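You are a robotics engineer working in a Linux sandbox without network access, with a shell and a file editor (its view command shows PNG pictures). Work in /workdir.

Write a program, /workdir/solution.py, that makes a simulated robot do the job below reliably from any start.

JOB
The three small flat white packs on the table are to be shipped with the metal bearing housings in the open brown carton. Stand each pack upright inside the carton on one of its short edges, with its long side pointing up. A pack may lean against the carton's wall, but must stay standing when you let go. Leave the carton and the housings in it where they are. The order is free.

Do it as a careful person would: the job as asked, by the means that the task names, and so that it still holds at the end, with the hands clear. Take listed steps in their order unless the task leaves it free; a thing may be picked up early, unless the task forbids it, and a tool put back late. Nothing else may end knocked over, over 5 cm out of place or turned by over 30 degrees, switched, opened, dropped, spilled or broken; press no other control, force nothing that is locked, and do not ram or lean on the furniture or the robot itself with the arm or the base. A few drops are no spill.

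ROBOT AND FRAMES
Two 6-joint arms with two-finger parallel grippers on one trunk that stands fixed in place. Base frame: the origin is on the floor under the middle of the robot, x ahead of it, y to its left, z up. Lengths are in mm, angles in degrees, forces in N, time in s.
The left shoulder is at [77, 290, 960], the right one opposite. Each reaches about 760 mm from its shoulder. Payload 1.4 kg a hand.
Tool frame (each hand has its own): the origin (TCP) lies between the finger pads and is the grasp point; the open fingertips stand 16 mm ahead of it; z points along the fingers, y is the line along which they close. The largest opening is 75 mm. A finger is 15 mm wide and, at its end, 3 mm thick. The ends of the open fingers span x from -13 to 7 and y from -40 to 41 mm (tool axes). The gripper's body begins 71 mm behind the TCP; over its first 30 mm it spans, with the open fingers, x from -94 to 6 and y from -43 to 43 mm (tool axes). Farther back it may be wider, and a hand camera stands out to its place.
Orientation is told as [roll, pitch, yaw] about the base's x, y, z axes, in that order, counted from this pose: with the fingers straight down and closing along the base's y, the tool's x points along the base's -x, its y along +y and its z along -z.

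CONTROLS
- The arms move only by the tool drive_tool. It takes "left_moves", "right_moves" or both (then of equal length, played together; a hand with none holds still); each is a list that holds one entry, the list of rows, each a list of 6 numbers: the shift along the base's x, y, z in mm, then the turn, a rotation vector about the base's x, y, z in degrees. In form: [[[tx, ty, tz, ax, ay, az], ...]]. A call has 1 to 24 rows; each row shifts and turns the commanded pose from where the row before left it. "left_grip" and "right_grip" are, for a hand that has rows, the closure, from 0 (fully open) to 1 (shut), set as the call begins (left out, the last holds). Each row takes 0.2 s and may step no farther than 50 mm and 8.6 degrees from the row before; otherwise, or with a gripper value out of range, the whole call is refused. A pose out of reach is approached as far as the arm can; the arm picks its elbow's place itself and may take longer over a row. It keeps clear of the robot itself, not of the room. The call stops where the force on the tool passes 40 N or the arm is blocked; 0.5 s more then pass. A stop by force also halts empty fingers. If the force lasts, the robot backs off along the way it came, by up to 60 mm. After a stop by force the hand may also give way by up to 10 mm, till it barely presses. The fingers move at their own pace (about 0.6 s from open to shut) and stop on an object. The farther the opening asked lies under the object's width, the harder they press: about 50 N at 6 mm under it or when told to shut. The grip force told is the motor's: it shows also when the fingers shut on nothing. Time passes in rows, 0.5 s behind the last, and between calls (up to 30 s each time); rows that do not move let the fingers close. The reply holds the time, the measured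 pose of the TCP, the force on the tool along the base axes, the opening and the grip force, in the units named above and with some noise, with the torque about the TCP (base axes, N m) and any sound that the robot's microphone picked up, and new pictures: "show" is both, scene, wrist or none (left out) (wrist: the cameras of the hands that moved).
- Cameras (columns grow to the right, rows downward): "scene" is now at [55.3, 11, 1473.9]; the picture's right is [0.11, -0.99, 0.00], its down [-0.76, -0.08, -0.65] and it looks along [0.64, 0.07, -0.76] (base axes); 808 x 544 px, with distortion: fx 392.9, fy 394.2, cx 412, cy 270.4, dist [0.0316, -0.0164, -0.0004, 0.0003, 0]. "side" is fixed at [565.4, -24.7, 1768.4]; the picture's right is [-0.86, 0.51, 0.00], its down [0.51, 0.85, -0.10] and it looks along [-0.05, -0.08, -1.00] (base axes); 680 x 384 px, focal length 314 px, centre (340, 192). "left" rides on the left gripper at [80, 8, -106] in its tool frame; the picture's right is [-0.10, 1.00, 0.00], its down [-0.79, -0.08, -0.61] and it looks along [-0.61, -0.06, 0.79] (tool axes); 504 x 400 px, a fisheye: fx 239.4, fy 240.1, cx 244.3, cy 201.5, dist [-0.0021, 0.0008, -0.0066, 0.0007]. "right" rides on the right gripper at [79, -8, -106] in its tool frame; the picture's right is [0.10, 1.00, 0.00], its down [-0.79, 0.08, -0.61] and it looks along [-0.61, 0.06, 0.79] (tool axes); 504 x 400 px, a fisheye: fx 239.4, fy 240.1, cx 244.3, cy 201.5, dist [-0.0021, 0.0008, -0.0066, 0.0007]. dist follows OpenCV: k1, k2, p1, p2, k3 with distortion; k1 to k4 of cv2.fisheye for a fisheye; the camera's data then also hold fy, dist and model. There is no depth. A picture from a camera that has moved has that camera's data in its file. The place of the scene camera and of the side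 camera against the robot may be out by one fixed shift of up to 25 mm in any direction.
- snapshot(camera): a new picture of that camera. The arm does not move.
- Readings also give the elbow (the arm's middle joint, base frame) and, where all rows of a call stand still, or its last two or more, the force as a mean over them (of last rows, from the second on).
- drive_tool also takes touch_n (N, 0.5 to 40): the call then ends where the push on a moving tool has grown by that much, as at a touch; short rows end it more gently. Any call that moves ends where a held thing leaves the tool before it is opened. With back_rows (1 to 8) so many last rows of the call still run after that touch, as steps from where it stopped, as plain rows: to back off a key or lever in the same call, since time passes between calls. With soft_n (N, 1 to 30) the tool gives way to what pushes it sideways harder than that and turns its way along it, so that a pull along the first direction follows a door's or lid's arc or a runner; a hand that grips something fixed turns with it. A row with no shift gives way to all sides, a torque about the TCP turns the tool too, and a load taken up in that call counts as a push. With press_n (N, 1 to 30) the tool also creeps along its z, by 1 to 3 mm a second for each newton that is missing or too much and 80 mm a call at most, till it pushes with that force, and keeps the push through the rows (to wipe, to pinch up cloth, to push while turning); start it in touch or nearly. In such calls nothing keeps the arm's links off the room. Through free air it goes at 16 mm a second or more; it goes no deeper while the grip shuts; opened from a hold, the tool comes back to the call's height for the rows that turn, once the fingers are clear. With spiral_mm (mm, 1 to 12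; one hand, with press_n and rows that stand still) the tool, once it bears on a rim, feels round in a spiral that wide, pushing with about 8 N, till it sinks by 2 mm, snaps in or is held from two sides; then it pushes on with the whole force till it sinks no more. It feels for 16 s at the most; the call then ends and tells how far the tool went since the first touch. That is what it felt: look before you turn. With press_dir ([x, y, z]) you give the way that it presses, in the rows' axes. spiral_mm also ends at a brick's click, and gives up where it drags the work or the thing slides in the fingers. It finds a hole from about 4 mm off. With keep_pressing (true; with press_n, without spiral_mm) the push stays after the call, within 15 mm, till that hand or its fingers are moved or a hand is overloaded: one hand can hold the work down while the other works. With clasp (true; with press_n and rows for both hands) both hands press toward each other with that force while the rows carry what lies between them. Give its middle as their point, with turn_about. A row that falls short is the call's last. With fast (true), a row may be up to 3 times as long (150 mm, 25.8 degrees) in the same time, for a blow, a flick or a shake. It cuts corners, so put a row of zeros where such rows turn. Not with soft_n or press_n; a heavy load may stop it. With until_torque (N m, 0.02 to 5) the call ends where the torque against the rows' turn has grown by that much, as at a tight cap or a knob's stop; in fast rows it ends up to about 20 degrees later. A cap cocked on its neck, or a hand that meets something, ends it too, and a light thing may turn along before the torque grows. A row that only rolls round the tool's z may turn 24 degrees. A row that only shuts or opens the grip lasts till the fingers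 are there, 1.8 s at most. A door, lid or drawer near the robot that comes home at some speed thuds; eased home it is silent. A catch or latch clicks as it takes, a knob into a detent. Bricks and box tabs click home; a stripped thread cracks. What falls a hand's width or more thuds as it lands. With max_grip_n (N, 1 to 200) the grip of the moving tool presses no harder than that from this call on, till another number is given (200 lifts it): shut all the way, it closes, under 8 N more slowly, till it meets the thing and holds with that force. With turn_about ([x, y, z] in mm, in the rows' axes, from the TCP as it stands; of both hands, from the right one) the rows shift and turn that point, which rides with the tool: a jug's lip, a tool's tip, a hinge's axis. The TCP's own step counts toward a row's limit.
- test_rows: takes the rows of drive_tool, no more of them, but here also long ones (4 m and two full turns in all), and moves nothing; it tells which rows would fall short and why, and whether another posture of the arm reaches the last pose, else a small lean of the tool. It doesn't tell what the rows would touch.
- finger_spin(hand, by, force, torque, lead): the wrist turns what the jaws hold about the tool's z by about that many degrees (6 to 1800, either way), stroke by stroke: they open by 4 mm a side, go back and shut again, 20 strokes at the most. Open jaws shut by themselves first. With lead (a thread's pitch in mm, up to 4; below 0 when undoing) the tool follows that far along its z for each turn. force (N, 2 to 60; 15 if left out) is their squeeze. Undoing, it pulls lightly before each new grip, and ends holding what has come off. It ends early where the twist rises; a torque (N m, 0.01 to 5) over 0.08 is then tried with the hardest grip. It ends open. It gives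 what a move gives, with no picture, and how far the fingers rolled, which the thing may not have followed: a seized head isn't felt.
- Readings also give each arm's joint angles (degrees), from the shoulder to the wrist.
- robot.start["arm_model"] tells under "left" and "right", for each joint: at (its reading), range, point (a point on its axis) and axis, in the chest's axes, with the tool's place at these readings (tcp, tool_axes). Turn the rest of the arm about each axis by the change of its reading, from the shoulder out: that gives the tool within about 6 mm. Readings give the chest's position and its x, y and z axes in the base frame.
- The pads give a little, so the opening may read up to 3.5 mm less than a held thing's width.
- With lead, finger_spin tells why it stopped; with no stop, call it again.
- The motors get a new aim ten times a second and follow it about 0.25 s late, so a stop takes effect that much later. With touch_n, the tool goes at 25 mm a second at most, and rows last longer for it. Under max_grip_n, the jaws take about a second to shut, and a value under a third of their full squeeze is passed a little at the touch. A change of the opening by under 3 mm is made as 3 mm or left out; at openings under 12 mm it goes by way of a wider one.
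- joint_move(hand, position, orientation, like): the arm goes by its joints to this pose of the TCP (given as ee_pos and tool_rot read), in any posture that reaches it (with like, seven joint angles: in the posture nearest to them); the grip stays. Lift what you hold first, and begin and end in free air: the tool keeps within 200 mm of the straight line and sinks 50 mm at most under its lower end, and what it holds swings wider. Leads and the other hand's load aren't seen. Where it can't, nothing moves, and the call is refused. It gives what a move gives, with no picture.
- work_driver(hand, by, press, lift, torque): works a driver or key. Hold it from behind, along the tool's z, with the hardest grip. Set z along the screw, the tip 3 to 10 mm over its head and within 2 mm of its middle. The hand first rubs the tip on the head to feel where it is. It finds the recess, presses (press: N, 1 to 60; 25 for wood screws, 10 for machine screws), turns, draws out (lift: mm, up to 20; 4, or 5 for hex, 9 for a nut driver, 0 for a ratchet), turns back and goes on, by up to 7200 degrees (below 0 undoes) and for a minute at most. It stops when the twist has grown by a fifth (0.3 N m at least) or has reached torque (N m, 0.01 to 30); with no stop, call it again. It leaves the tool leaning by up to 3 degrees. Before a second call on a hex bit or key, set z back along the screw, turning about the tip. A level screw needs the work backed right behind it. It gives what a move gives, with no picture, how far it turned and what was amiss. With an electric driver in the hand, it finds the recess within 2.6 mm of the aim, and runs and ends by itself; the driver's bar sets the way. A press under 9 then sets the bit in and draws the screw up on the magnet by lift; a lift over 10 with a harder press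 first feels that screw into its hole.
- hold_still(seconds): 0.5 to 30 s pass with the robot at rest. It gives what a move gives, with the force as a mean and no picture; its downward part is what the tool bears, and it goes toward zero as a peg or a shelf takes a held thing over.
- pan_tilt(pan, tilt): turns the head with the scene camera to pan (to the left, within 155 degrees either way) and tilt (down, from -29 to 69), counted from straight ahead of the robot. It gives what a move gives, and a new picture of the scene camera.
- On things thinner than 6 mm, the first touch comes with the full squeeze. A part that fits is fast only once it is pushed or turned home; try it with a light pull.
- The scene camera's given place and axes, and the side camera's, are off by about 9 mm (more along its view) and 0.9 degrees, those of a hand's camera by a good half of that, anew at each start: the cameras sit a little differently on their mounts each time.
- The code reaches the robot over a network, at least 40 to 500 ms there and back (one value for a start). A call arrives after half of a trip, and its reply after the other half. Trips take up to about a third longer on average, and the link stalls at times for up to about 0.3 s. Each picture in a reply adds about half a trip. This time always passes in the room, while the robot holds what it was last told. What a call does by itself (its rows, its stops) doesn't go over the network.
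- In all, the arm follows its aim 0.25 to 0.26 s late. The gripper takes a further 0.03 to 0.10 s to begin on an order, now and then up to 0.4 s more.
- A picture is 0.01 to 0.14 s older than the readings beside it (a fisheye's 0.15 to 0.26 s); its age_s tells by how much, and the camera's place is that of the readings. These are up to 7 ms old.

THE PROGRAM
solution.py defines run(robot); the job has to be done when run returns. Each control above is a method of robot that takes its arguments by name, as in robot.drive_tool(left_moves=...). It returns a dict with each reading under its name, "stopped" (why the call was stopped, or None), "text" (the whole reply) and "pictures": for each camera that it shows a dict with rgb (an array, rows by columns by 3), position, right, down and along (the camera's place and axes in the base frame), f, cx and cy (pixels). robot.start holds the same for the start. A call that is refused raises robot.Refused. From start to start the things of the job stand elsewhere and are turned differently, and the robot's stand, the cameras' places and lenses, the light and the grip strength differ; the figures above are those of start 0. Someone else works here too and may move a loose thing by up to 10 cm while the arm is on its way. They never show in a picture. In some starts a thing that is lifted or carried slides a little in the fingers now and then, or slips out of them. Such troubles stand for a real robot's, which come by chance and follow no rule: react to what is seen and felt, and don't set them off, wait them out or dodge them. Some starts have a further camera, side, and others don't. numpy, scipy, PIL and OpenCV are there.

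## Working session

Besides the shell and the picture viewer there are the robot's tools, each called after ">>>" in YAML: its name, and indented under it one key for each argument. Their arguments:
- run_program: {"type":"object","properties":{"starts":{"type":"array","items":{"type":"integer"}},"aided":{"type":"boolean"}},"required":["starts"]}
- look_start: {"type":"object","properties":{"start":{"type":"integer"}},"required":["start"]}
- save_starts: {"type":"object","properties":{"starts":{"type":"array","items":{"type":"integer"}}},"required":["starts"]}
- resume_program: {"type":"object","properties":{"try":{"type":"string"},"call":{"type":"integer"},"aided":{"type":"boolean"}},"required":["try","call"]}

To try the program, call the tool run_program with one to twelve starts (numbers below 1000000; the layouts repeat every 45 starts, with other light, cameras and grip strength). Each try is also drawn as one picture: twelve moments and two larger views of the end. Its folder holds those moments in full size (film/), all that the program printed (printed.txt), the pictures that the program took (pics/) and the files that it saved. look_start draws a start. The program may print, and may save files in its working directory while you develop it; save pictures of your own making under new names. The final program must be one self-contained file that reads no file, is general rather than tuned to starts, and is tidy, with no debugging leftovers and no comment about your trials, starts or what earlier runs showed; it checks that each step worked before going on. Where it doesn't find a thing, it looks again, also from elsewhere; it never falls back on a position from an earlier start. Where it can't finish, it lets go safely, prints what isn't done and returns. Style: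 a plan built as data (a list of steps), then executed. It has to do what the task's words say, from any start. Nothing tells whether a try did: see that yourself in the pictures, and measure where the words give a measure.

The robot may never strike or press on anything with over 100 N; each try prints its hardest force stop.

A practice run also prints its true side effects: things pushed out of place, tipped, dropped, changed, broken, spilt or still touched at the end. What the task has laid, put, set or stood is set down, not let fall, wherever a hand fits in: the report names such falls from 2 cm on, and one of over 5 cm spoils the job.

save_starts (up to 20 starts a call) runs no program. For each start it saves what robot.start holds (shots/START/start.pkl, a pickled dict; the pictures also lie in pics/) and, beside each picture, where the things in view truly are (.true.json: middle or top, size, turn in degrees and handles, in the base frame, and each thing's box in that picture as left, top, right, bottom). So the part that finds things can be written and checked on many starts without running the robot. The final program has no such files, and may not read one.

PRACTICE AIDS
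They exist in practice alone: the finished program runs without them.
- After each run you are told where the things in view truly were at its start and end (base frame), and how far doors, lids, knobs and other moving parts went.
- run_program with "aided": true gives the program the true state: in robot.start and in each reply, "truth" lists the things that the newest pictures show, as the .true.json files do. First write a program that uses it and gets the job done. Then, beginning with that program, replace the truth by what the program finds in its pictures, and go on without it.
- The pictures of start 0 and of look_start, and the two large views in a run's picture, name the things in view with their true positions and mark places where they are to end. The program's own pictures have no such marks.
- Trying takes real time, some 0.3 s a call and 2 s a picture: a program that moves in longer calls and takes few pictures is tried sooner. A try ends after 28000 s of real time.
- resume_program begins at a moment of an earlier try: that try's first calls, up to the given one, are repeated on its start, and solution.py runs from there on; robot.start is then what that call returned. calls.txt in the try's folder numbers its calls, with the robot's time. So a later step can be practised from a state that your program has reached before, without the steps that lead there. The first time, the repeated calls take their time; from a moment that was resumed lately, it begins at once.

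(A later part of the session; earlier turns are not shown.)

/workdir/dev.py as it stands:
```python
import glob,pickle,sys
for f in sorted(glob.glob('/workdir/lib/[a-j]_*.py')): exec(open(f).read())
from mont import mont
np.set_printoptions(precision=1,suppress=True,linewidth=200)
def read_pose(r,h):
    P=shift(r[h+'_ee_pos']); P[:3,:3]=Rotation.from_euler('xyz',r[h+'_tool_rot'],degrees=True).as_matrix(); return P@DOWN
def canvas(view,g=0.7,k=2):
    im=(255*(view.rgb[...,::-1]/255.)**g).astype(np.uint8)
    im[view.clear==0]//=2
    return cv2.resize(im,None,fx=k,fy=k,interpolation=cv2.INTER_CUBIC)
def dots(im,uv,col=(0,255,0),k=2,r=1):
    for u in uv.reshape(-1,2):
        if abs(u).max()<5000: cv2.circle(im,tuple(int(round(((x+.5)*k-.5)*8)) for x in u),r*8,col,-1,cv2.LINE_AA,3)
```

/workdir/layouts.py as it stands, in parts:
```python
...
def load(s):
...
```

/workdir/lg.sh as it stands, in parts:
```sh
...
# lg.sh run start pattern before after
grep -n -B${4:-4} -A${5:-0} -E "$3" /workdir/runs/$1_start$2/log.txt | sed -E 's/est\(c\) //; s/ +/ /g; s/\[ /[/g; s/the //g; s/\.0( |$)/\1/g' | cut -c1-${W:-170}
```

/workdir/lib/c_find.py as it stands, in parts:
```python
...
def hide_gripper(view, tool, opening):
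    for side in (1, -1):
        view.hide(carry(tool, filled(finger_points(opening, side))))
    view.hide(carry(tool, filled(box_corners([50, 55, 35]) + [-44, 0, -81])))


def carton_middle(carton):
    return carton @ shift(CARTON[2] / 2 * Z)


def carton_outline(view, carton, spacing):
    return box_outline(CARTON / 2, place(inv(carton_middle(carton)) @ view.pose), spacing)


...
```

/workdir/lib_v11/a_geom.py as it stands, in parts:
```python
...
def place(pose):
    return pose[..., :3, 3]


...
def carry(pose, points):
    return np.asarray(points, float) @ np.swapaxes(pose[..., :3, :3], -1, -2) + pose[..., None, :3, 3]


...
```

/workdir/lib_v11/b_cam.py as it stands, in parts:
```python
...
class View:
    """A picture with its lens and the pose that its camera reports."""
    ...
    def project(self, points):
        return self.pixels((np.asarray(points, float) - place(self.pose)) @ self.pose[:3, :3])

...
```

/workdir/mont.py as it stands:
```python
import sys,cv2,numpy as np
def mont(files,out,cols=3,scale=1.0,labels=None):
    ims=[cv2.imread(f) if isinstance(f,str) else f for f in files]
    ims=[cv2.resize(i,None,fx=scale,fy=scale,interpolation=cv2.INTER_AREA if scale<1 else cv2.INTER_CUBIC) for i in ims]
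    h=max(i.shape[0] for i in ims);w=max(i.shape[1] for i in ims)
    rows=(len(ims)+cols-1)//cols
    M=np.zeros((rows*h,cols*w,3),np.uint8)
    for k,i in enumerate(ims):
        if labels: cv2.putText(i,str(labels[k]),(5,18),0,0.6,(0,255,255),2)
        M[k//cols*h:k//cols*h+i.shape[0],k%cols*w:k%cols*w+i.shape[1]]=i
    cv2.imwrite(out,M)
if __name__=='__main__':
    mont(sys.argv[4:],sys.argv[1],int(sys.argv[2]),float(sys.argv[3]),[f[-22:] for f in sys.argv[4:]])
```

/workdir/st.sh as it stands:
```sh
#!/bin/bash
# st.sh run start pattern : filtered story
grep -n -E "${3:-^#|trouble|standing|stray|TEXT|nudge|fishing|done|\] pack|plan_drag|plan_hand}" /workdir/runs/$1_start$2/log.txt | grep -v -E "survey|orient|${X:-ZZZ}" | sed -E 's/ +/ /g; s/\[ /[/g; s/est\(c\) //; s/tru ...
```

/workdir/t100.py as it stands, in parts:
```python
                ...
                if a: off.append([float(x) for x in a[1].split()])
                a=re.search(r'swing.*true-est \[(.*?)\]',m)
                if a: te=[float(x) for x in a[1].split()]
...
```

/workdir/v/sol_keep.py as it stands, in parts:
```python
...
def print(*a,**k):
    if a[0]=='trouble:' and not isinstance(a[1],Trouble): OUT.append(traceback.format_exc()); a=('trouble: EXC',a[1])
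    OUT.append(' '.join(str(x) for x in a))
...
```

>>> run_program:
  starts: [265,266,267,268,269,231,232,238,256,293,276,283]
  aided: true

```text
start 265: the program ran to its end; ended at 398 s after 213 calls; force stops 0; side effects: none; picture: runs/056_start265/film.png
truly, at the start (base frame, mm): blister pack middle [589.0, -195.0, 758.0], turned -146.0 degrees; housing carton top [596.0, -9.0, 753.0], turned -123.0 degrees; blister pack middle [628.0, 200.0, 758.0], turned -90.0 degrees; blister pack middle [407.0, 153.0, 758.0], turned 82.0 degrees; roll of hazard tape middle [433.0, 375.0, 774.0], turned -90.0 degrees; bearing in the bearing housing middle [572.0, 3.0, 776.0], slid to 0.0 (shut 0.0, open 7.0); bearing in the bearing housing middle [538.0, -47.0, 776.0], slid to 0.0 (shut 0.0, open 7.0); bearing housing middle [572.0, 3.0, 763.0], turned -123.0 degrees; bearing in the bearing housing middle [612.0, 62.0, 776.0], slid to 0.0 (shut 0.0, open 7.0); bearing housing middle [538.0, -47.0, 763.0], turned -121.0 degrees; bearing housing middle [612.0, 62.0, 763.0], turned -125.0 degrees; open carton middle [596.0, -9.0, 806.0], turned -123.0 degrees; bearing in the bearing housing middle [621.0, -21.0, 776.0], slid to 0.0 (shut 0.0, open 7.0); bearing in the bearing housing middle [653.0, 29.0, 776.0], slid to 0.0 (shut 0.0, open 7.0); bearing housing middle [621.0, -21.0, 763.0], turned -122.0 degrees; bearing in the bearing housing middle [587.0, -79.0, 776.0], slid to 0.0 (shut 0.0, open 7.0)
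truly, at the end (base frame, mm): blister pack middle [562.0, 45.0, 788.0], turned 168.0 degrees; housing carton top [596.0, -9.0, 753.0], turned -123.0 degrees; blister pack middle [525.0, -15.0, 788.0], turned 168.0 degrees; blister pack middle [547.0, -90.0, 788.0], turned -12.0 degrees; roll of hazard tape middle [433.0, 375.0, 774.0], turned -90.0 degrees
truly, parts that move: bearing in the bearing housing slides from 0 (shut) to 7 (open) mm: 0 at the start, 0 to 0 on the way, 0 at the end; servo press left start button slides from 0 (shut) to 5 (open) mm: -0 at the start, -0 to -0 on the way, -0 at the end
trouble: a pack stands too near the place that was meant for the next one
done ['[27. 58. 38.] 90', '[-95.  -3.  38.] 90', '[-44.  56.  38.] 90']

start 266: the program ran to its end; ended at 906 s after 401 calls; force stops 0; side effects: none; picture: runs/056_start266/film.png
truly, at the start (base frame, mm): blister pack middle [537.0, -156.0, 758.0], turned 77.0 degrees; housing carton top [479.0, 35.0, 753.0], turned 162.0 degrees; blister pack middle [632.0, 224.0, 758.0], turned 98.0 degrees; blister pack middle [581.0, 338.0, 758.0], turned -104.0 degrees; bearing in the bearing housing middle [428.0, 81.0, 776.0], slid to 0.0 (shut 0.0, open 7.0); roll of hazard tape middle [474.0, 425.0, 774.0], turned -90.0 degrees; bearing housing middle [428.0, 81.0, 763.0], turned 163.0 degrees; bearing in the bearing housing middle [409.0, 25.0, 776.0], slid to 0.0 (shut 0.0, open 7.0); bearing in the bearing housing middle [485.0, 62.0, 776.0], slid to 0.0 (shut 0.0, open 7.0); open carton middle [479.0, 35.0, 806.0], turned 162.0 degrees; bearing housing middle [409.0, 25.0, 763.0], turned 161.0 degrees; bearing housing middle [485.0, 62.0, 763.0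], turned 162.0 degrees; bearing in the bearing housing middle [474.0, 8.0, 776.0], slid to 0.0 (shut 0.0, open 7.0); bearing housing middle [474.0, 8.0, 763.0], turned 162.0 degrees; bearing in the bearing housing middle [552.0, 37.0, 776.0], slid to 0.0 (shut 0.0, open 7.0); bearing housing middle [552.0, 37.0, 763.0], turned 160.0 degrees
truly, at the end (base frame, mm): blister pack middle [452.0, -15.0, 788.0], turned -78.0 degrees; housing carton top [479.0, 35.0, 753.0], turned 162.0 degrees; blister pack middle [438.0, 105.0, 788.0], turned 103.0 degrees; blister pack middle [510.0, 82.0, 788.0], turned 102.0 degrees; roll of hazard tape middle [474.0, 425.0, 774.0], turned -90.0 degrees
truly, parts that move: bearing in the bearing housing slides from 0 (shut) to 7 (open) mm: 0 at the start, 0 to 0 on the way, 0 at the end
trouble: the pack slipped out of the fingers
trouble: the pack slipped out of the fingers
trouble: the pack slipped out of the fingers
trouble: the right hand does not see the pack where it was
trouble: the pack slipped out of the fingers
trouble: the left hand does not get down to the pack
trouble: the left hand does not get down to the pack
trouble: the pack slipped out of the fingers
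done ['[-10. -56.  38.] 90', '[15. 54. 38.] 90', '[-61.  54.  38.] 90']

start 267: the program ran to its end; ended at 373 s after 213 calls; force stops 0; side effects: none; picture: runs/056_start267/film.png
truly, at the start (base frame, mm): blister pack middle [477.0, -184.0, 758.0], turned -178.0 degrees; housing carton top [528.0, 13.0, 753.0], turned 114.0 degrees; blister pack middle [581.0, 326.0, 758.0], turned -151.0 degrees; blister pack middle [462.0, 273.0, 758.0], turned -133.0 degrees; roll of hazard tape middle [405.0, 405.0, 774.0], turned -90.0 degrees; bearing in the bearing housing middle [474.0, 59.0, 776.0], slid to 0.0 (shut 0.0, open 7.0); bearing housing middle [474.0, 59.0, 763.0], turned 113.0 degrees; bearing in the bearing housing middle [528.0, 82.0, 776.0], slid to 0.0 (shut 0.0, open 7.0); bearing housing middle [528.0, 82.0, 763.0], turned 116.0 degrees; open carton middle [528.0, 13.0, 806.0], turned 114.0 degrees; bearing in the bearing housing middle [505.0, -2.0, 776.0], slid to 0.0 (shut 0.0, open 7.0); bearing in the bearing housing middle [552.0, 27.0, 776.0], slid to 0.0 (shut 0.0, open 7.0); bearing housing middle [505.0, -2.0, 763.0], turned 115.0 degrees; bearing housing middle [552.0, 27.0, 763.0], turned 114.0 degrees; bearing in the bearing housing middle [529.0, -56.0, 776.0], slid to 0.0 (shut 0.0, open 7.0); bearing housing middle [529.0, -56.0, 763.0], turned 114.0 degrees
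truly, at the end (base frame, mm): blister pack middle [501.0, -64.0, 788.0], turned -162.0 degrees; housing carton top [528.0, 13.0, 753.0], turned 114.0 degrees; blister pack middle [506.0, 109.0, 788.0], turned -162.0 degrees; blister pack middle [472.0, 4.0, 788.0], turned -162.0 degrees; roll of hazard tape middle [405.0, 405.0, 774.0], turned -90.0 degrees
truly, parts that move: bearing in the bearing housing slides from 0 (shut) to 7 (open) mm: 0 at the start, 0 to 0 on the way, 0 at the end
trouble: the left hand does not see the pack where it was
done ['[ 59. -56.  38.] 90', '[-97.  19.  38.] 90', '[-15. -55.  38.] 90']

start 268: the program ran to its end; ended at 346 s after 212 calls; force stops 0; side effects: none; picture: runs/056_start268/film.png
truly, at the start (base frame, mm): blister pack middle [602.0, -161.0, 758.0], turned -24.0 degrees; housing carton top [456.0, 78.0, 753.0], turned -8.0 degrees; blister pack middle [630.0, 285.0, 758.0], turned -6.0 degrees; blister pack middle [448.0, 241.0, 758.0], turned -154.0 degrees; bearing in the bearing housing middle [397.0, 114.0, 776.0], slid to 0.0 (shut 0.0, open 7.0); bearing housing middle [397.0, 114.0, 763.0], turned -8.0 degrees; bearing in the bearing housing middle [456.0, 106.0, 776.0], slid to 0.0 (shut 0.0, open 7.0); open carton middle [456.0, 78.0, 806.0], turned -8.0 degrees; bearing housing middle [456.0, 106.0, 763.0], turned -7.0 degrees; bearing in the bearing housing middle [385.0, 62.0, 776.0], slid to 0.0 (shut 0.0, open 7.0); bearing housing middle [385.0, 62.0, 763.0], turned -10.0 degrees; roll of hazard tape middle [466.0, 425.0, 774.0], turned -90.0 degrees; bearing in the bearing housing middle [523.0, 100.0, 776.0], slid to 0.0 (shut 0.0, open 7.0); bearing in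 the bearing housing middle [455.0, 51.0, 776.0], slid to 0.0 (shut 0.0, open 7.0); bearing housing middle [523.0, 100.0, 763.0], turned -9.0 degrees; bearing housing middle [455.0, 51.0, 763.0], turned -8.0 degrees
truly, at the end (base frame, mm): blister pack middle [397.0, 30.0, 788.0], turned -61.0 degrees; housing carton top [456.0, 78.0, 753.0], turned -8.0 degrees; blister pack middle [401.0, 140.0, 788.0], turned -61.0 degrees; blister pack middle [477.0, 131.0, 788.0], turned 119.0 degrees; roll of hazard tape middle [466.0, 425.0, 774.0], turned -90.0 degrees; bearing in the bearing housing middle [397.0, 112.0, 776.0], slid to 0.0 (shut 0.0, open 7.0); bearing housing middle [397.0, 112.0, 763.0], turned -8.0 degrees
truly, parts that move: bearing in the bearing housing slides from 0 (shut) to 7 (open) mm: 0 at the start, 0 to 0 on the way, 0 at the end; servo press left start button slides from 0 (shut) to 5 (open) mm: -0 at the start, -0 to -0 on the way, -0 at the end
trouble: a pack stands too near the place that was meant for the next one
done ['[-52. -56.  38.] 90', '[-63.  54.  38.] 90', '[13. 55. 38.] 90']

start 269: the program ran to its end; ended at 356 s after 190 calls; force stops 0; side effects: none; picture: runs/056_start269/film.png
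truly, at the start (base frame, mm): blister pack middle [382.0, -135.0, 758.0], turned 109.0 degrees; housing carton top [404.0, 133.0, 753.0], turned -97.0 degrees; blister pack middle [671.0, 176.0, 758.0], turned -104.0 degrees; blister pack middle [602.0, 302.0, 758.0], turned -64.0 degrees; bearing in the bearing housing middle [388.0, 204.0, 776.0], slid to 0.0 (shut 0.0, open 7.0); open carton middle [404.0, 133.0, 806.0], turned -97.0 degrees; bearing housing middle [388.0, 204.0, 763.0], turned -99.0 degrees; bearing in the bearing housing middle [377.0, 134.0, 776.0], slid to 0.0 (shut 0.0, open 7.0); bearing in the bearing housing middle [439.0, 192.0, 776.0], slid to 0.0 (shut 0.0, open 7.0); bearing housing middle [377.0, 134.0, 763.0], turned -97.0 degrees; bearing housing middle [439.0, 192.0, 763.0], turned -97.0 degrees; bearing in the bearing housing middle [432.0, 133.0, 776.0], slid to 0.0 (shut 0.0, open 7.0); bearing housing middle [432.0, 133.0, 763.0], turned -97.0 degrees; bearing in the bearing housing middle [368.0, 74.0, 776.0], slid to 0.0 (shut 0.0, open 7.0); bearing housing middle [368.0, 74.0, 763.0], turned -96.0 degrees; bearing in the bearing housing middle [427.0, 66.0, 776.0], slid to 0.0 (shut 0.0, open 7.0)
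truly, at the end (base frame, mm): blister pack middle [347.0, 126.0, 788.0], turned 32.0 degrees; housing carton top [404.0, 133.0, 753.0], turned -97.0 degrees; blister pack middle [436.0, 225.0, 788.0], turned -148.0 degrees; blister pack middle [357.0, 193.0, 788.0], turned 32.0 degrees; roll of hazard tape middle [405.0, 417.0, 774.0], turned -90.0 degrees; bearing in the bearing housing middle [388.0, 204.0, 776.0], slid to 0.0 (shut 0.0, open 7.0); bearing housing middle [388.0, 204.0, 763.0], turned -98.0 degrees; bearing in the bearing housing middle [439.0, 189.0, 776.0], slid to 0.0 (shut 0.0, open 7.0); bearing housing middle [439.0, 189.0, 763.0], turned -97.0 degrees; bearing in the bearing housing middle [377.0, 134.0, 776.0], slid to 0.0 (shut 0.0, open 7.0); open carton middle [404.0, 133.0, 806.0], turned -97.0 degrees; bearing housing middle [377.0, 134.0, 763.0], turned -97.0 degrees; bearing in the bearing housing middle [432.0, 133.0, 776.0], slid to 0.0 (shut 0.0, open 7.0); bearing housing middle [432.0, 133.0, 763.0], turned -97.0 degrees
truly, parts that move: bearing in the bearing housing slides from 0 (shut) to 7 (open) mm: 0 at the start, 0 to 0 on the way, 0 at the end
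done ['[-14.  56.  38.] 90', '[54. 54. 38.] 90', '[ 95. -21.  38.] 90']

start 231: the program ran to its end; ended at 676 s after 311 calls; force stops 0; side effects: none; picture: runs/056_start231/film.png
truly, at the start (base frame, mm): blister pack middle [473.0, -140.0, 758.0], turned 63.0 degrees; housing carton top [642.0, 24.0, 753.0], turned 92.0 degrees; blister pack middle [659.0, 265.0, 758.0], turned -154.0 degrees; blister pack middle [510.0, 219.0, 758.0], turned 3.0 degrees; roll of hazard tape middle [478.0, 375.0, 774.0], turned -90.0 degrees; bearing in the bearing housing middle [609.0, 87.0, 776.0], slid to 0.0 (shut 0.0, open 7.0); bearing housing middle [609.0, 87.0, 763.0], turned 91.0 degrees; bearing in the bearing housing middle [615.0, 19.0, 776.0], slid to 0.0 (shut 0.0, open 7.0); bearing housing middle [615.0, 19.0, 763.0], turned 92.0 degrees; open carton middle [642.0, 24.0, 806.0], turned 92.0 degrees
truly, at the end (base frame, mm): blister pack middle [687.0, -30.0, 785.0], turned -88.0 degrees; housing carton top [642.0, 24.0, 753.0], turned 92.0 degrees; blister pack middle [591.0, 20.0, 789.0], turned 2.0 degrees; blister pack middle [650.0, 125.0, 788.0], turned -24.0 degrees; roll of hazard tape middle [478.0, 375.0, 774.0], turned -90.0 degrees
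truly, parts that move: bearing in the bearing housing slides from 0 (shut) to 7 (open) mm: 0 at the start, 0 to 0 on the way, 0 at the end; servo press left start button slides from 0 (shut) to 5 (open) mm: -0 at the start, -0 to -0 on the way, -0 at the end
trouble: no pack is seen standing where it was put
trouble: no pack is seen standing where it was put
trouble: the right hand does not see the pack where it was
not done: 2 of the 3 packs could not be seen standing upright in the carton
done ['[56. 43. 35.] 155', '[  2. -51.  39.] 107', '[-101.   12.   38.] 90']

start 232: the program ran to its end; ended at 576 s after 293 calls; force stops 0; side effects: none; picture: runs/056_start232/film.png
truly, at the start (base frame, mm): blister pack middle [600.0, -212.0, 758.0], turned -3.0 degrees; housing carton top [623.0, 28.0, 753.0], turned -23.0 degrees; blister pack middle [650.0, 217.0, 758.0], turned 38.0 degrees; blister pack middle [535.0, 241.0, 758.0], turned 37.0 degrees; roll of hazard tape middle [492.0, 375.0, 774.0], turned -90.0 degrees; bearing in the bearing housing middle [575.0, 77.0, 776.0], slid to 0.0 (shut 0.0, open 7.0); bearing in the bearing housing middle [550.0, 31.0, 776.0], slid to 0.0 (shut 0.0, open 7.0); bearing housing middle [575.0, 77.0, 763.0], turned -23.0 degrees; bearing housing middle [550.0, 31.0, 763.0], turned -25.0 degrees; open carton middle [623.0, 28.0, 806.0], turned -23.0 degrees; bearing in the bearing housing middle [630.0, 55.0, 776.0], slid to 0.0 (shut 0.0, open 7.0); bearing housing middle [630.0, 55.0, 763.0], turned -22.0 degrees; bearing in the bearing housing middle [615.0, 2.0, 776.0], slid to 0.0 (shut 0.0, open 7.0); bearing housing middle [615.0, 2.0, 763.0], turned -23.0 degrees
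truly, at the end (base frame, mm): blister pack middle [639.0, 84.0, 788.0], turned -59.0 degrees; housing carton top [623.0, 28.0, 753.0], turned -23.0 degrees; blister pack middle [588.0, -23.0, 788.0], turned -59.0 degrees; blister pack middle [539.0, 85.0, 788.0], turned -59.0 degrees; roll of hazard tape middle [492.0, 375.0, 774.0], turned -90.0 degrees
truly, parts that move: bearing in the bearing housing slides from 0 (shut) to 7 (open) mm: 0 at the start, 0 to 0 on the way, 0 at the end; servo press left start button slides from 0 (shut) to 5 (open) mm: -0 at the start, -0 to -0 on the way, -0 at the end
trouble: the left hand does not see the pack where it was
trouble: no pack is seen standing where it was put
done ['[-12. -61.  38.] 90', '[-100.   20.   38.] 90', '[-7. 58. 38.] 90']

start 238: the program ran to its end; ended at 452 s after 275 calls; force stops 0; side effects: none; picture: runs/056_start238/film.png
truly, at the start (base frame, mm): blister pack middle [413.0, -135.0, 758.0], turned -59.0 degrees; housing carton top [625.0, 22.0, 753.0], turned -89.0 degrees; blister pack middle [687.0, 193.0, 758.0], turned 20.0 degrees; blister pack middle [535.0, 326.0, 758.0], turned 98.0 degrees; roll of hazard tape middle [460.0, 425.0, 774.0], turned -90.0 degrees; bearing in the bearing housing middle [599.0, 90.0, 776.0], slid to 0.0 (shut 0.0, open 7.0); bearing housing middle [599.0, 90.0, 763.0], turned -91.0 degrees; bearing in the bearing housing middle [598.0, 19.0, 776.0], slid to 0.0 (shut 0.0, open 7.0); bearing housing middle [598.0, 19.0, 763.0], turned -89.0 degrees; open carton middle [625.0, 22.0, 806.0], turned -89.0 degrees; bearing in the bearing housing middle [651.0, 86.0, 776.0], slid to 0.0 (shut 0.0, open 7.0); bearing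 in the bearing housing middle [598.0, -42.0, 776.0], slid to 0.0 (shut 0.0, open 7.0); bearing housing middle [651.0, 86.0, 763.0], turned -89.0 degrees; bearing housing middle [598.0, -42.0, 763.0], turned -88.0 degrees
truly, at the end (base frame, mm): blister pack middle [664.0, 120.0, 788.0], turned 6.0 degrees; housing carton top [625.0, 22.0, 753.0], turned -89.0 degrees; blister pack middle [564.0, 48.0, 788.0], turned 3.0 degrees; blister pack middle [633.0, -78.0, 788.0], turned 8.0 degrees; roll of hazard tape middle [460.0, 425.0, 774.0], turned -90.0 degrees
truly, parts that move: bearing in the bearing housing slides from 0 (shut) to 7 (open) mm: 0 at the start, 0 to 0 on the way, 0 at the end
trouble: the right hand does not get down to the pack
trouble: the pack slipped out of the fingers
done ['[-97.  41.  38.] 90', '[-27. -61.  38.] 90', '[100.   6.  38.] 90']

start 256: the program ran to its end; ended at 505 s after 263 calls; force stops 0; side effects: none; picture: runs/056_start256/film.png
truly, at the start (base frame, mm): blister pack middle [573.0, -216.0, 758.0], turned 173.0 degrees; housing carton top [637.0, -31.0, 753.0], turned -147.0 degrees; blister pack middle [749.0, 200.0, 758.0], turned -90.0 degrees; blister pack middle [659.0, 206.0, 758.0], turned -172.0 degrees; roll of hazard tape middle [554.0, 375.0, 774.0], turned -90.0 degrees; bearing in the bearing housing middle [569.0, -42.0, 776.0], slid to 0.0 (shut 0.0, open 7.0); bearing housing middle [569.0, -42.0, 763.0], turned -146.0 degrees
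truly, at the end (base frame, mm): blister pack middle [546.0, -75.0, 788.0], turned -136.0 degrees; housing carton top [637.0, -31.0, 753.0], turned -147.0 degrees; blister pack middle [613.0, 18.0, 788.0], turned -128.0 degrees; blister pack middle [666.0, -77.0, 788.0], turned -136.0 degrees; roll of hazard tape middle [554.0, 375.0, 774.0], turned -90.0 degrees
truly, parts that move: bearing in the bearing housing slides from 0 (shut) to 7 (open) mm: 0 at the start, 0 to 0 on the way, 0 at the end
trouble: the pack slipped out of the fingers
trouble: the pack slipped out of the fingers
done ['[-100.   13.   38.] 90', '[ -1. -54.  38.] 90', '[ 7. 54. 38.] 90']

start 293: the program ran to its end; ended at 437 s after 247 calls; force stops 0; side effects: none; picture: runs/056_start293/film.png
truly, at the start (base frame, mm): blister pack middle [312.0, -521.0, 758.0], turned 152.0 degrees; housing carton top [465.0, -405.0, 753.0], turned -124.0 degrees; blister pack middle [699.0, -345.0, 758.0], turned -135.0 degrees; blister pack middle [540.0, -195.0, 758.0], turned 76.0 degrees; bearing in the bearing housing middle [406.0, -441.0, 776.0], slid to 0.0 (shut 0.0, open 7.0); bearing housing middle [406.0, -441.0, 763.0], turned -123.0 degrees; open carton middle [465.0, -405.0, 806.0], turned -124.0 degrees; bearing in the bearing housing middle [441.0, -392.0, 776.0], slid to 0.0 (shut 0.0, open 7.0); bearing in the bearing housing middle [454.0, -475.0, 776.0], slid to 0.0 (shut 0.0, open 7.0); bearing housing middle [441.0, -392.0, 763.0], turned -124.0 degrees; bearing housing middle [454.0, -475.0, 763.0], turned -125.0 degrees; bearing in the bearing housing middle [489.0, -417.0, 776.0], slid to 0.0 (shut 0.0, open 7.0); servo press left start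 button middle [497.0, -655.0, 960.0], slid to -0.0 (shut 0.0, open 5.0); bearing housing middle [489.0, -417.0, 763.0], turned -124.0 degrees; bearing in the bearing housing middle [483.0, -334.0, 776.0], slid to 0.0 (shut 0.0, open 7.0); bearing housing middle [483.0, -334.0, 763.0], turned -126.0 degrees
truly, at the end (base frame, mm): blister pack middle [455.0, -323.0, 788.0], turned 112.0 degrees; housing carton top [465.0, -405.0, 753.0], turned -124.0 degrees; blister pack middle [536.0, -338.0, 788.0], turned 112.0 degrees; blister pack middle [382.0, -423.0, 788.0], turned -68.0 degrees; bearing in the bearing housing middle [407.0, -442.0, 776.0], slid to 0.0 (shut 0.0, open 7.0); bearing housing middle [407.0, -442.0, 763.0], turned -124.0 degrees; bearing in the bearing housing middle [441.0, -392.0, 776.0], slid to 0.0 (shut 0.0, open 7.0); open carton middle [465.0, -405.0, 806.0], turned -124.0 degrees; bearing in the bearing housing middle [455.0, -475.0, 776.0], slid to 0.0 (shut 0.0, open 7.0); bearing housing middle [441.0, -392.0, 763.0], turned -124.0 degrees; bearing housing middle [455.0, -475.0, 763.0], turned -125.0 degrees; servo press left start button middle [497.0, -655.0, 960.0], slid to -0.0 (shut 0.0, open 5.0); bearing in the bearing housing middle [490.0, -418.0, 776.0], slid to 0.0 (shut 0.0, open 7.0); bearing housing middle [490.0, -418.0, 763.0], turned -124.0 degrees; bearing in the bearing housing middle [483.0, -334.0, 776.0], slid to 0.0 (shut 0.0, open 7.0); bearing housing middle [483.0, -334.0, 763.0], turned -126.0 degrees
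truly, parts that move: bearing in the bearing housing slides from 0 (shut) to 7 (open) mm: 0 at the start, 0 to 0 on the way, 0 at the end; servo press left start button slides from 0 (shut) to 5 (open) mm: -0 at the start, -0 to -0 on the way, -0 at the end
trouble: a pack stands too near the place that was meant for the next one
done ['[62. 54. 38.] 90', '[-62.  60.  38.] 90', '[ 95. -21.  38.] 90', '[-61.  59.  38.] 90']

start 276: the program ran to its end; ended at 500 s after 267 calls; force stops 0; side effects: none; picture: runs/056_start276/film.png
truly, at the start (base frame, mm): blister pack middle [473.0, -140.0, 758.0], turned 63.0 degrees; housing carton top [642.0, 24.0, 753.0], turned 92.0 degrees; blister pack middle [659.0, 265.0, 758.0], turned -154.0 degrees; blister pack middle [510.0, 219.0, 758.0], turned 3.0 degrees; roll of hazard tape middle [478.0, 375.0, 774.0], turned -90.0 degrees; bearing in the bearing housing middle [609.0, 87.0, 776.0], slid to 0.0 (shut 0.0, open 7.0); bearing housing middle [609.0, 87.0, 763.0], turned 91.0 degrees; bearing in the bearing housing middle [615.0, 19.0, 776.0], slid to 0.0 (shut 0.0, open 7.0); bearing housing middle [615.0, 19.0, 763.0], turned 92.0 degrees; open carton middle [642.0, 24.0, 806.0], turned 92.0 degrees
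truly, at the end (base frame, mm): blister pack middle [668.0, -85.0, 788.0], turned -21.0 degrees; housing carton top [637.0, 14.0, 753.0], turned 94.0 degrees; blister pack middle [575.0, 26.0, 788.0], turned 160.0 degrees; blister pack middle [641.0, 115.0, 788.0], turned -20.0 degrees; roll of hazard tape middle [478.0, 375.0, 774.0], turned -90.0 degrees
truly, parts that move: bearing in the bearing housing slides from 0 (shut) to 7 (open) mm: 0 at the start, 0 to 0 on the way, 0 at the end; servo press left start button slides from 0 (shut) to 5 (open) mm: -0 at the start, -0 to -0 on the way, -0 at the end
trouble: the right hand cannot get the pack down to the carton's floor
trouble: no pack is seen standing where it was put
done ['[101.  24.  38.] 90', '[-100.   12.   38.] 90', '[-16. -61.  38.] 90', '[-100.   11.   38.] 90']

start 283: the program ran to its end; ended at 1256 s after 707 calls; force stops 0; side effects: none; picture: runs/056_start283/film.png
truly, at the start (base frame, mm): blister pack middle [413.0, -135.0, 758.0], turned -59.0 degrees; housing carton top [625.0, 22.0, 753.0], turned -89.0 degrees; blister pack middle [687.0, 193.0, 758.0], turned 20.0 degrees; blister pack middle [535.0, 326.0, 758.0], turned 98.0 degrees; roll of hazard tape middle [460.0, 425.0, 774.0], turned -90.0 degrees; bearing in the bearing housing middle [599.0, 90.0, 776.0], slid to 0.0 (shut 0.0, open 7.0); bearing housing middle [599.0, 90.0, 763.0], turned -91.0 degrees; bearing in the bearing housing middle [598.0, 19.0, 776.0], slid to 0.0 (shut 0.0, open 7.0); bearing housing middle [598.0, 19.0, 763.0], turned -89.0 degrees; bearing in the bearing housing middle [651.0, 86.0, 776.0], slid to 0.0 (shut 0.0, open 7.0); open carton middle [625.0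, 22.0, 806.0], turned -89.0 degrees; bearing housing middle [651.0, 86.0, 763.0], turned -89.0 degrees; bearing in the bearing housing middle [598.0, -42.0, 776.0], slid to 0.0 (shut 0.0, open 7.0); bearing in the bearing housing middle [652.0, 26.0, 776.0], slid to 0.0 (shut 0.0, open 7.0); bearing housing middle [598.0, -42.0, 763.0], turned -88.0 degrees; bearing housing middle [652.0, 26.0, 763.0], turned -88.0 degrees
truly, at the end (base frame, mm): blister pack middle [556.0, -12.0, 788.0], turned -43.0 degrees; housing carton top [615.0, 19.0, 753.0], turned -91.0 degrees; blister pack middle [645.0, 119.0, 788.0], turned 136.0 degrees; blister pack middle [555.0, 58.0, 788.0], turned 136.0 degrees; roll of hazard tape middle [460.0, 425.0, 774.0], turned -90.0 degrees
truly, parts that move: bearing in the bearing housing slides from 0 (shut) to 7 (open) mm: 0 at the start, 0 to 0 on the way, 0 at the end; servo press left start button slides from 0 (shut) to 5 (open) mm: -0 at the start, -0 to -0 on the way, -0 at the end
trouble: the left hand does not get down to the pack
trouble: the left hand missed the pack
trouble: the left hand does not get down to the pack
trouble: no pack is seen standing where it was put
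trouble: the left hand missed the pack
trouble: the left hand did not get where it should
trouble: the pack has turned in the fingers
trouble: the pack slipped out of the fingers
trouble: the left hand does not get down to the fallen pack
done ['[ 32. -58.  38.] 90', '[-101.   28.   38.] 90', '[-38. -61.  38.] 90']
```

```bash
cd /workdir; ./st.sh 056 231 "^#|trouble|standing|stray|TEXT|nudge|fishing|done|lower #|not done" 1 120 | cut -c1-130
```

```text
15:#25 t48.3 grip pack with right hand right 0
19:#38 t89.1 turn pack upright right -43
31:#54 t117.3 stand pack in carton right cost=110.4 wall=2 along=-36 tip=-30 lean=22 rest=21 drop=35
33: lower #60 n3 off [-0. -0.8 -2.5] F [-0.3 -0.3 -1.3] w 49.6 q 42
34: lower #63 n2 off [0.6 -0.1 -0.3] F [-1.5 0.1 0.3] w 49.6 q 47
36: lower #67 n2 off [-0. 0.1 -2.5] F [-9.1 -3.4 -0.1] w 49.8 q 49
37: lower #70 n2 off [0.1 -0.2 -1.2] F [11.2 4.9 -0.2] w 49.8 q 49
38: lower #73 n2 off [-0. -0.3 2.6] F [-4.4 -2. -1.8] w 49.8 q 48
39: lower #75 n1 off [-0.2 0.1 -0.6] F [6.4 4. -0.9] w 49.8 q 49
40:#78 t157.3 check that pack stands cost=110.4 wall=2 along=-36 tip=-30 lean=22 rest=21 drop=35
42: standing 0.72/0.64 0 [97. 36. 38.] e [-41.5 7.1 -3. ] tilt 155
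44: standing 0.54/0.61 0 [97. 36. 38.] e [-41.5 7.1 -3. ] tilt 155
46: standing 0.61/0.62 0 [97. 36. 38.] e [-41.5 7.1 -3. ] tilt 155
47: stray 11.4 n3 tilt 25 up 80 [54.9 41.1 37.8] e [0.7 2. -2.8] tilt 155
48: stray 12.1 n3 tilt 23 up 81 [54.8 43.3 36.2] e [0.8 -0.2 -1.2] tilt 155
49:trouble: no pack is seen standing where it was put
54: stray 10.6 n4 tilt 26 up 81 [54.7 43.9 33.3] e [0.8 -0.8 1.7] tilt 155
58: stray 12.3 n4 tilt 23 up 82 [54.8 43.3 35.9] e [0.7 -0.2 -0.9] tilt 155
61: fishing left None
62: fishing right None
63: nudge left [-20.3 19.3 0. ] None
64: nudge right [-20.3 19.3 0. ] None
65: nudge left [-0.7 28. 0. ] None
66: nudge right [-0.7 28. 0. ] None
67: nudge left [-28. -0.7 0. ] None
68: nudge right [-28. -0.7 0. ] None
69: nudge left [-39.9 37.8 0. ] None
70: nudge right [-39.9 37.8 0. ] None
71: fishing left None
72: fishing right None
73: nudge left [-20.3 19.3 0. ] None
74: nudge right [-20.3 19.3 0. ] None
75: nudge left [-0.7 28. 0. ] None
76: nudge right [-0.7 28. 0. ] None
77: nudge left [-28. -0.7 0. ] None
78: nudge right [-28. -0.7 0. ] None
79: nudge left [-39.9 37.8 0. ] None
80: nudge right [-39.9 37.8 0. ] None
81: fishing left None
82: fishing right None
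83: nudge left [-20.3 19.3 0. ] None
84: nudge right [-20.3 19.3 0. ] None
85: nudge left [-0.7 28. 0. ] None
86: nudge right [-0.7 28. 0. ] None
87: nudge left [-28. -0.7 0. ] None
88: nudge right [-28. -0.7 0. ] None
89: nudge left [-39.9 37.8 0. ] None
90: nudge right [-39.9 37.8 0. ] None
91:#105 t219.6 grip pack with left hand left 0
95:#117 t254.2 turn pack upright left -29
108:#134 t280.6 stand pack in carton left cost=53.6 wall=0 along=18 tip=24 lean=18 rest=11 drop=35
110: lower #137 n1 off [0.9 -1.4 -0.9] F [-1. 0.6 0.1] w 49.6 q 40
111: lower #139 n1 off [0.3 -1.1 -0.4] F [-4.8 1.1 0.3] w 49.6 q 41
113: lower #143 n2 off [-0.3 -1.4 -0.5] F [-7.9 1.3 -1.6] w 49.8 q 37
114: lower #144 n0 off [-0.5 -0.2 -0.3] F [4.1 -2.5 0.3] w 49.8 q 38
115: lower #146 n1 off [-1. -0.4 -0.5] F [7.8 -4. 1.3] w 49.8 q 37
116: lower #149 n2 off [-0.4 0.3 -5.2] F [-9.5 1.6 -1.6] w 49.8 q 39
117:#152 t312.8 check that pack stands cost=53.6 wall=0 along=18 tip=24 lean=18 rest=11 drop=35
119: standing 0.96/0.75 [0. 11.4 0.6] [-97. 18. 38.] e [-3.7 -6.5 0. ] tilt 90
120:#157 t322.4 grip pack with left hand left 1
124:#172 t346.5 turn pack upright left -46
137:#190 t375.8 stand pack in carton left cost=42.7 wall=1 along=12 tip=-12 lean=30 rest=16 drop=35
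139: lower #194 n2 off [-1. 0.2 -1.9] F [10.4 -3.7 1. ] w 49.6 q 42
140: lower #195 n0 off [1. 0.2 0.7] F [5.5 -1.3 1. ] w 49.6 q 32
142: lower #199 n2 off [1.7 -1. -2.2] F [11.5 -4.3 -0.2] w 49.8 q 32
143: lower #200 n0 off [1. 0. -0.8] F [7.9 -3.5 0.5] w 49.8 q 29
144: lower #203 n2 off [1.7 -0.1 -0.6] F [9.7 -4.2 -0.1] w 49.8 q 31
145: lower #204 n0 off [0.7 -0.2 -0.7] F [0.3 0.7 -0.6] w 49.8 q 30
146:#207 t403.7 check that pack stands cost=42.7 wall=1 along=12 tip=-12 lean=30 rest=16 drop=35
148: standing 0.94/0.77 0 [-12. -57. 38.] e [14.2 5.9 1. ] tilt 107
150: standing 0.80/0.75 0 [-12. -57. 38.] e [14.2 5.9 1. ] tilt 107
152: standing 0.84/0.71 0 [-12. -57. 38.] e [14.2 5.9 1. ] tilt 107
153: stray 2 n3 tilt 84 up 16 [8.1 -43.2 43.1] e [-5.9 -7.9 -4.1] tilt 107
154: stray 2.7 n3 tilt 85 up 19 [8.4 -42.9 44.6] e [-6.2 -8.3 -5.6] tilt 107
155:trouble: no pack is seen standing where it was put
160: stray 12.2 n4 tilt 24 up 82 [55.2 43.3 36.6] e [0.4 -0.2 -1.6] tilt 155
164: stray 11 n4 tilt 24 up 82 [55. 43.4 35.5] e [0.6 -0.3 -0.5] tilt 155
169: stray 10.2 n4 tilt 24 up 80 [55.6 44.3 33.6] e [-0.1 -1.2 1.4] tilt 155
173: stray 11.7 n4 tilt 23 up 81 [54.5 43.5 35.6] e [1. -0.4 -0.6] tilt 155
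183: fishing left None
184: fishing right None
185: nudge left [-19.4 20.2 0. ] None
186: nudge right [-19.4 20.2 0. ] None
187: nudge left [0.5 28. 0. ] None
188: nudge right [0.5 28. 0. ] None
189: nudge left [-28. 0.5 0. ] None
190: nudge right [-28. 0.5 0. ] None
191: nudge left [-38.2 39.6 0. ] None
192: nudge right [-38.2 39.6 0. ] None
193: fishing left None
194: fishing right None
195: nudge left [-19.4 20.2 0. ] None
196: nudge right [-19.4 20.2 0. ] None
197: nudge left [0.5 28. 0. ] None
198: nudge right [0.5 28. 0. ] None
199: nudge left [-28. 0.5 0. ] None
200: nudge right [-28. 0.5 0. ] None
201: nudge left [-38.2 39.6 0. ] None
202: nudge right [-38.2 39.6 0. ] None
203: fishing left None
204: fishing right None
205: nudge left [-19.4 20.2 0. ] None
206: nudge right [-19.4 20.2 0. ] None
207: nudge left [0.5 28. 0. ] None
208: nudge right [0.5 28. 0. ] None
209: nudge left [-28. 0.5 0. ] None
210: nudge right [-28. 0.5 0. ] None
211: nudge left [-38.2 39.6 0. ] None
212: nudge right [-38.2 39.6 0. ] None
213:#254 t516 check that pack stands cost=53.6 wall=0 along=11.4 tip=24 lean=18 rest=11 drop=35
215: standing 0.96/0.73 [0. 11.4 1. ] [-97. 11.4 38. ] e [-3.7 0.1 0. ] tilt 90
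220: stray 10.2 n4 tilt 26 up 81 [55.5 44.7 33.6] e [0. -1.7 1.4] tilt 155
224: stray 12.3 n4 tilt 24 up 81 [54.6 43.1 36.1] e [0.9 -0.1 -1.1] tilt 155
234: fishing left None
235: fishing right None
236: nudge left [-19.7 19.9 0. ] None
237: nudge right [-19.7 19.9 0. ] None
238: nudge left [0.1 28. 0. ] None
239: nudge right [0.1 28. 0. ] None
240: nudge left [-28. 0.1 0. ] None
```

```bash
cd /workdir && for s in 266 238 283; do echo == $s; grep -E "tips" runs/056_start$s/log.txt | cut -c1-80; grep -n -E "get down to the pack|missed the pack" -B3 runs/056_start$s/log.txt | sed -E 's/ +/ /g; s/\[ /[/g; s/est\(c\) //; s/true-est/e/; s/the //g' | cut -c1-120; done
```

```text
== 266
  tips True [-1.7 -1.4  3.4  0.1 -0.1  0.1]
  tips True [-2.2 -4.9  0.9  0.2 -0.1  0. ]
104- [44] pack 1 [573.7 210.9 97.3] [38.4 201.2 8. ] e [3. 1.5 0. ] tilt 0
105- [45] pack 1 [572.9 209.7 97.1] [38.2 199.8 8. ] e [3.2 2.9 0. ] tilt 0
106- [46] pack 1 [572.9 210.3 97.3] [38.2 200.4 8. ] e [3.2 2.4 0. ] tilt 0
107:trouble: left hand does not get down to pack
--
127- [59] pack 1 [571.6 207.7 97.5] [40.5 199. 8. ] e [0.9 3.7 0. ] tilt 0
128- [60] pack 1 [571.2 206.4 97.3] [40.5 197.7 8. ] e [0.9 5. 0. ] tilt 0
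129- [61] pack 1 [571.2 207.5 97.5] [40.1 198.7 8. ] e [1.3 4. 0. ] tilt 0
130:trouble: left hand does not get down to pack
== 238
  tips False [0. 0. 0. 0. 0. 0.]
  tips True [-4.   1.8  1.7 -0.1 -0.2 -0.1]
  tips False [-1.4 -0.4 -4.9 -0.2 -0.1 -0.3]
  tips True [-2.4  1.6 -7.   0.1 -0.1 -0.2]
19- [10] pack 1 [430.8 -135.9 119.3] [148.1 -203.1 8. ] e [1.2 47.5 0. ] tilt 0
20- [11] pack 1 [451.5 -148.8 123.5] [160.1 -181.8 8. ] e [-10.8 26.2 0. ] tilt 0
21- grip #40 n3 off [6. 2.1 9.3] F [0. 3.4 7.5] w 66.0 q 95
22:trouble: right hand does not get down to pack
== 283
  tips False [0. 0. 0. 0. 0. 0.]
  tips True [ 3.   1.1 -0.3 -0.   0.1  0.1]
  tips False [11.4  4.2  7.  -0.2 -0.9 -1.4]
  tips False [12.   8.9  0.3 -0.7 -0.6 -1.3]
  tips False [12.   8.1  1.3 -0.6 -0.6 -1.3]
  tips False [10.7 11.4 -6.8 -1.2 -0.3 -1. ]
  tips False [  7.1   8.5 -14.6  -0.7  -0.8  -1.2]
  tips False [  7.    8.4 -14.7  -0.7  -0.8  -1.2]
  tips True [-0.5 -4.3 -7.8 -1.   0.1 -0.9]
22- [11] pack 1 [438.6 -149.6 118.8] [148.6 -200.5 8. ] e [4.7 -14.2 0. ] tilt 0
23- [12] pack 1 [436.5 -148.4 118.6] [149.1 -201.9 8. ] e [4.2 -12.8 0. ] tilt 0
24- grip #47 n3 off [5.7 -6.1 8.3] F [-2.9 2.3 3. ] w 66.0 q 88
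25:trouble: left hand does not get down to pack
--
42- tips False [12. 8.9 0.3 -0.7 -0.6 -1.3]
43- [24] pack 1 [439.1 -118. -60.8] [141.8 -199.6 8. ] e [14.4 -16.1 0. ] tilt 0
44- [25] pack 1 [438.9 -118.3 -60.6] [142.2 -200.1 8. ] e [14.1 -15.6 0. ] tilt 0
45:trouble: left hand missed pack
--
50- tips False [12. 8.1 1.3 -0.6 -0.6 -1.3]
51- [28] pack 1 [414.2 -125.6 129.8] [147.9 -225.5 8. ] e [18.9 -17.4 0. ] tilt 0
52- [29] pack 1 [413.5 -126.7 129.5] [149.4 -227.1 8. ] e [17.4 -15.9 0. ] tilt 0
53:trouble: left hand does not get down to pack
--
119- tips False [10.7 11.4 -6.8 -1.2 -0.3 -1. ]
120- [59] pack 1 [541. 336.6 99.8] [-300.1 -60.7 8. ] e [-5.4 -24. 0. ] tilt 0
121- [60] pack 1 [542.5 338.2 100. ] [-301.9 -59.8 8. ] e [-3.6 -24.9 0. ] tilt 0
122:trouble: left hand missed pack
```

```bash
cd /workdir && F='s/ +/ /g; s/\[ /[/g; s/est\(c\) //; s/true-est/e/; s/the //g'; sed -n '1,25p' runs/056_start283/log.txt | sed -E "$F" | cut -c1-120; echo; sed -n '1,24p' runs/056_start238/log.txt | sed -E "$F" | cut -c1-120; echo; sed -n '97,107p' runs/056_start266/log.txt | sed -E "$F" | cut -c1-120
```

```text
#0 t0 survey table
 [0] carton 0.95 (14,) [633.5 18. -89. ]
#3 t4.0 orient left arm left
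 tips False [0. 0. 0. 0. 0. 0.]
 [1] carton 0.00 (70,) [633.5 18. -89. ]
 [2] carton 0.00 (70,) [633.5 18. -89. ]
 [3] carton 0.73 (70,) [632. 26.9 -89.4]
 [4] carton 0.00 (25,) [632. 26.9 -89.4]
 [5] carton 0.00 (25,) [632. 26.9 -89.4]
 [6] carton 0.00 [632. 26.9 -89.4]
 [6] carton 0.81 (20,) [656.8 4.7 -89.5]
 housings [(-68, -26), (-63, 25), (-2, 26), (5, -27), (65, -28), (65, 30)]
#19 t26.8 orient right arm right
 tips True [3. 1.1 -0.3 -0. 0.1 0.1]
 [7] carton 0.97 (70,) [643.8 -5.7 -90.2]
 [8] carton 0.91 (25,) [643.2 -4.9 -90.5]
#29 t41.8 survey table
 [9] carton 0.97 [643.1 -4.5 -90.3]
#31 t45.6 grip pack with left hand left 1
 [10] pack 1 [438.1 -154. 118.2] [151.3 -203. 8. ] e [2. -11.7 0. ] tilt 0
 tips False [11.4 4.2 7. -0.2 -0.9 -1.4]
 [11] pack 1 [438.6 -149.6 118.8] [148.6 -200.5 8. ] e [4.7 -14.2 0. ] tilt 0
 [12] pack 1 [436.5 -148.4 118.6] [149.1 -201.9 8. ] e [4.2 -12.8 0. ] tilt 0
 grip #47 n3 off [5.7 -6.1 8.3] F [-2.9 2.3 3. ] w 66.0 q 88
trouble: left hand does not get down to pack

#0 t0 survey table
 [0] carton 0.98 (14,) [625.5 2.4 -88.9]
#3 t4.2 orient left arm left
 tips False [0. 0. 0. 0. 0. 0.]
 [1] carton 0.00 (70,) [625.5 2.4 -88.9]
 [2] carton 0.99 (70,) [643.1 17.6 -89.5]
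 [3] carton 0.00 (25,) [643.1 17.6 -89.5]
 [4] carton 0.99 (25,) [645.5 17.7 -89.5]
 [5] carton 0.88 [644.2 18.7 -89.6]
 housings [(-69, -25), (-64, 27), (-2, 26), (3, -28), (65, -29), (66, 30)]
#18 t26.5 orient right arm right
 tips True [-4. 1.8 1.7 -0.1 -0.2 -0.1]
 [6] carton 0.96 (70,) [636.8 10.9 -90.1]
 [7] carton 0.97 (25,) [634.9 10.7 -90.6]
#27 t41.4 survey table
 [8] carton 0.98 [634.5 11.3 -90.4]
#29 t45.0 grip pack with right hand right 0
 [9] pack 1 [415.2 -138.4 119.5] [150.8 -219.2 8. ] e [2.5 4.5 0. ] tilt 0
 [10] pack 1 [430.8 -135.9 119.3] [148.1 -203.1 8. ] e [1.2 47.5 0. ] tilt 0
 [11] pack 1 [451.5 -148.8 123.5] [160.1 -181.8 8. ] e [-10.8 26.2 0. ] tilt 0
 grip #40 n3 off [6. 2.1 9.3] F [0. 3.4 7.5] w 66.0 q 95
trouble: right hand does not get down to pack
#41 t81.0 survey table
 [12] carton 0.97 [634.2 10.3 -90.3]

 [41] carton 0.98 [474. 32.3 -18.4]
 standing 1.00/0.75 [1. 10.4 7.2] [-12. -57. 38.] e [1.8 1.1 0. ] tilt 90
#213 t502.9 draw pack nearer left 1
 plan_drag cost=9.0 path=[-58. -15.5 0. ] arm=left press=(cost=2.0 aside=0.0 tilt=28.0 roll=0.0 spot=0.0)
 [42] pack 1 [624. 217.2 97.1] [83.9 222.8 8. ] e [3.2 4.3 0. ] tilt 0
 [43] pack 1 [573. 208.5 97.5] [38.2 198.6 8. ] e [3.2 4.1 0. ] tilt 0
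#228 t530.8 grip pack with left hand left 1
 [44] pack 1 [573.7 210.9 97.3] [38.4 201.2 8. ] e [3. 1.5 0. ] tilt 0
 [45] pack 1 [572.9 209.7 97.1] [38.2 199.8 8. ] e [3.2 2.9 0. ] tilt 0
 [46] pack 1 [572.9 210.3 97.3] [38.2 200.4 8. ] e [3.2 2.4 0. ] tilt 0
trouble: left hand does not get down to pack
```

```bash
cd /workdir && cat > t102.py <<'E'
from dev import *
run=sys.argv[1]; L=pickle.load(open(f'runs/{run}/log.pkl','rb')); ims=[]
for i in map(int,sys.argv[2:]):
    e=L[i]; v=View(e['pic']); v.pose=e['cam']; hide_gripper(v,e['tool'],e['opening']); im=canvas(v,0.6,1)
    p,_,_=carton_outline(v,e['carton'],10.0); dots(im,v.project(carry(carton_middle(e['carton']),p)),k=1)
    ims.append(im[:300,30:470]); print(i,place(e['cam']),e['cam'][:3,2])
rows=[np.hstack((ims+[ims[0]*0]*2)[i:i+3]) for i in range(0,len(ims),3)]
cv2.imwrite('v/a.png',np.vstack(rows))
E
OMP_NUM_THREADS=1 python t102.py 056_start283 1 2 3 4 5 6
```

```text
1 [ 442.9  107.4 1000.8] [ 0.8 -0.5 -0.3]
2 [487.7 199.8 997.7] [ 0.8 -0.5 -0.3]
3 [483.7  -7.3 990.2] [ 1.   0.1 -0.1]
4 [ 401.9   17.  1040.6] [ 1.  -0.1 -0.2]
5 [ 444.3  111.7 1079.5] [ 0.9 -0.  -0.4]
6 [ 590.2  122.4 1093.8] [ 0.2 -0.8 -0.6]
```

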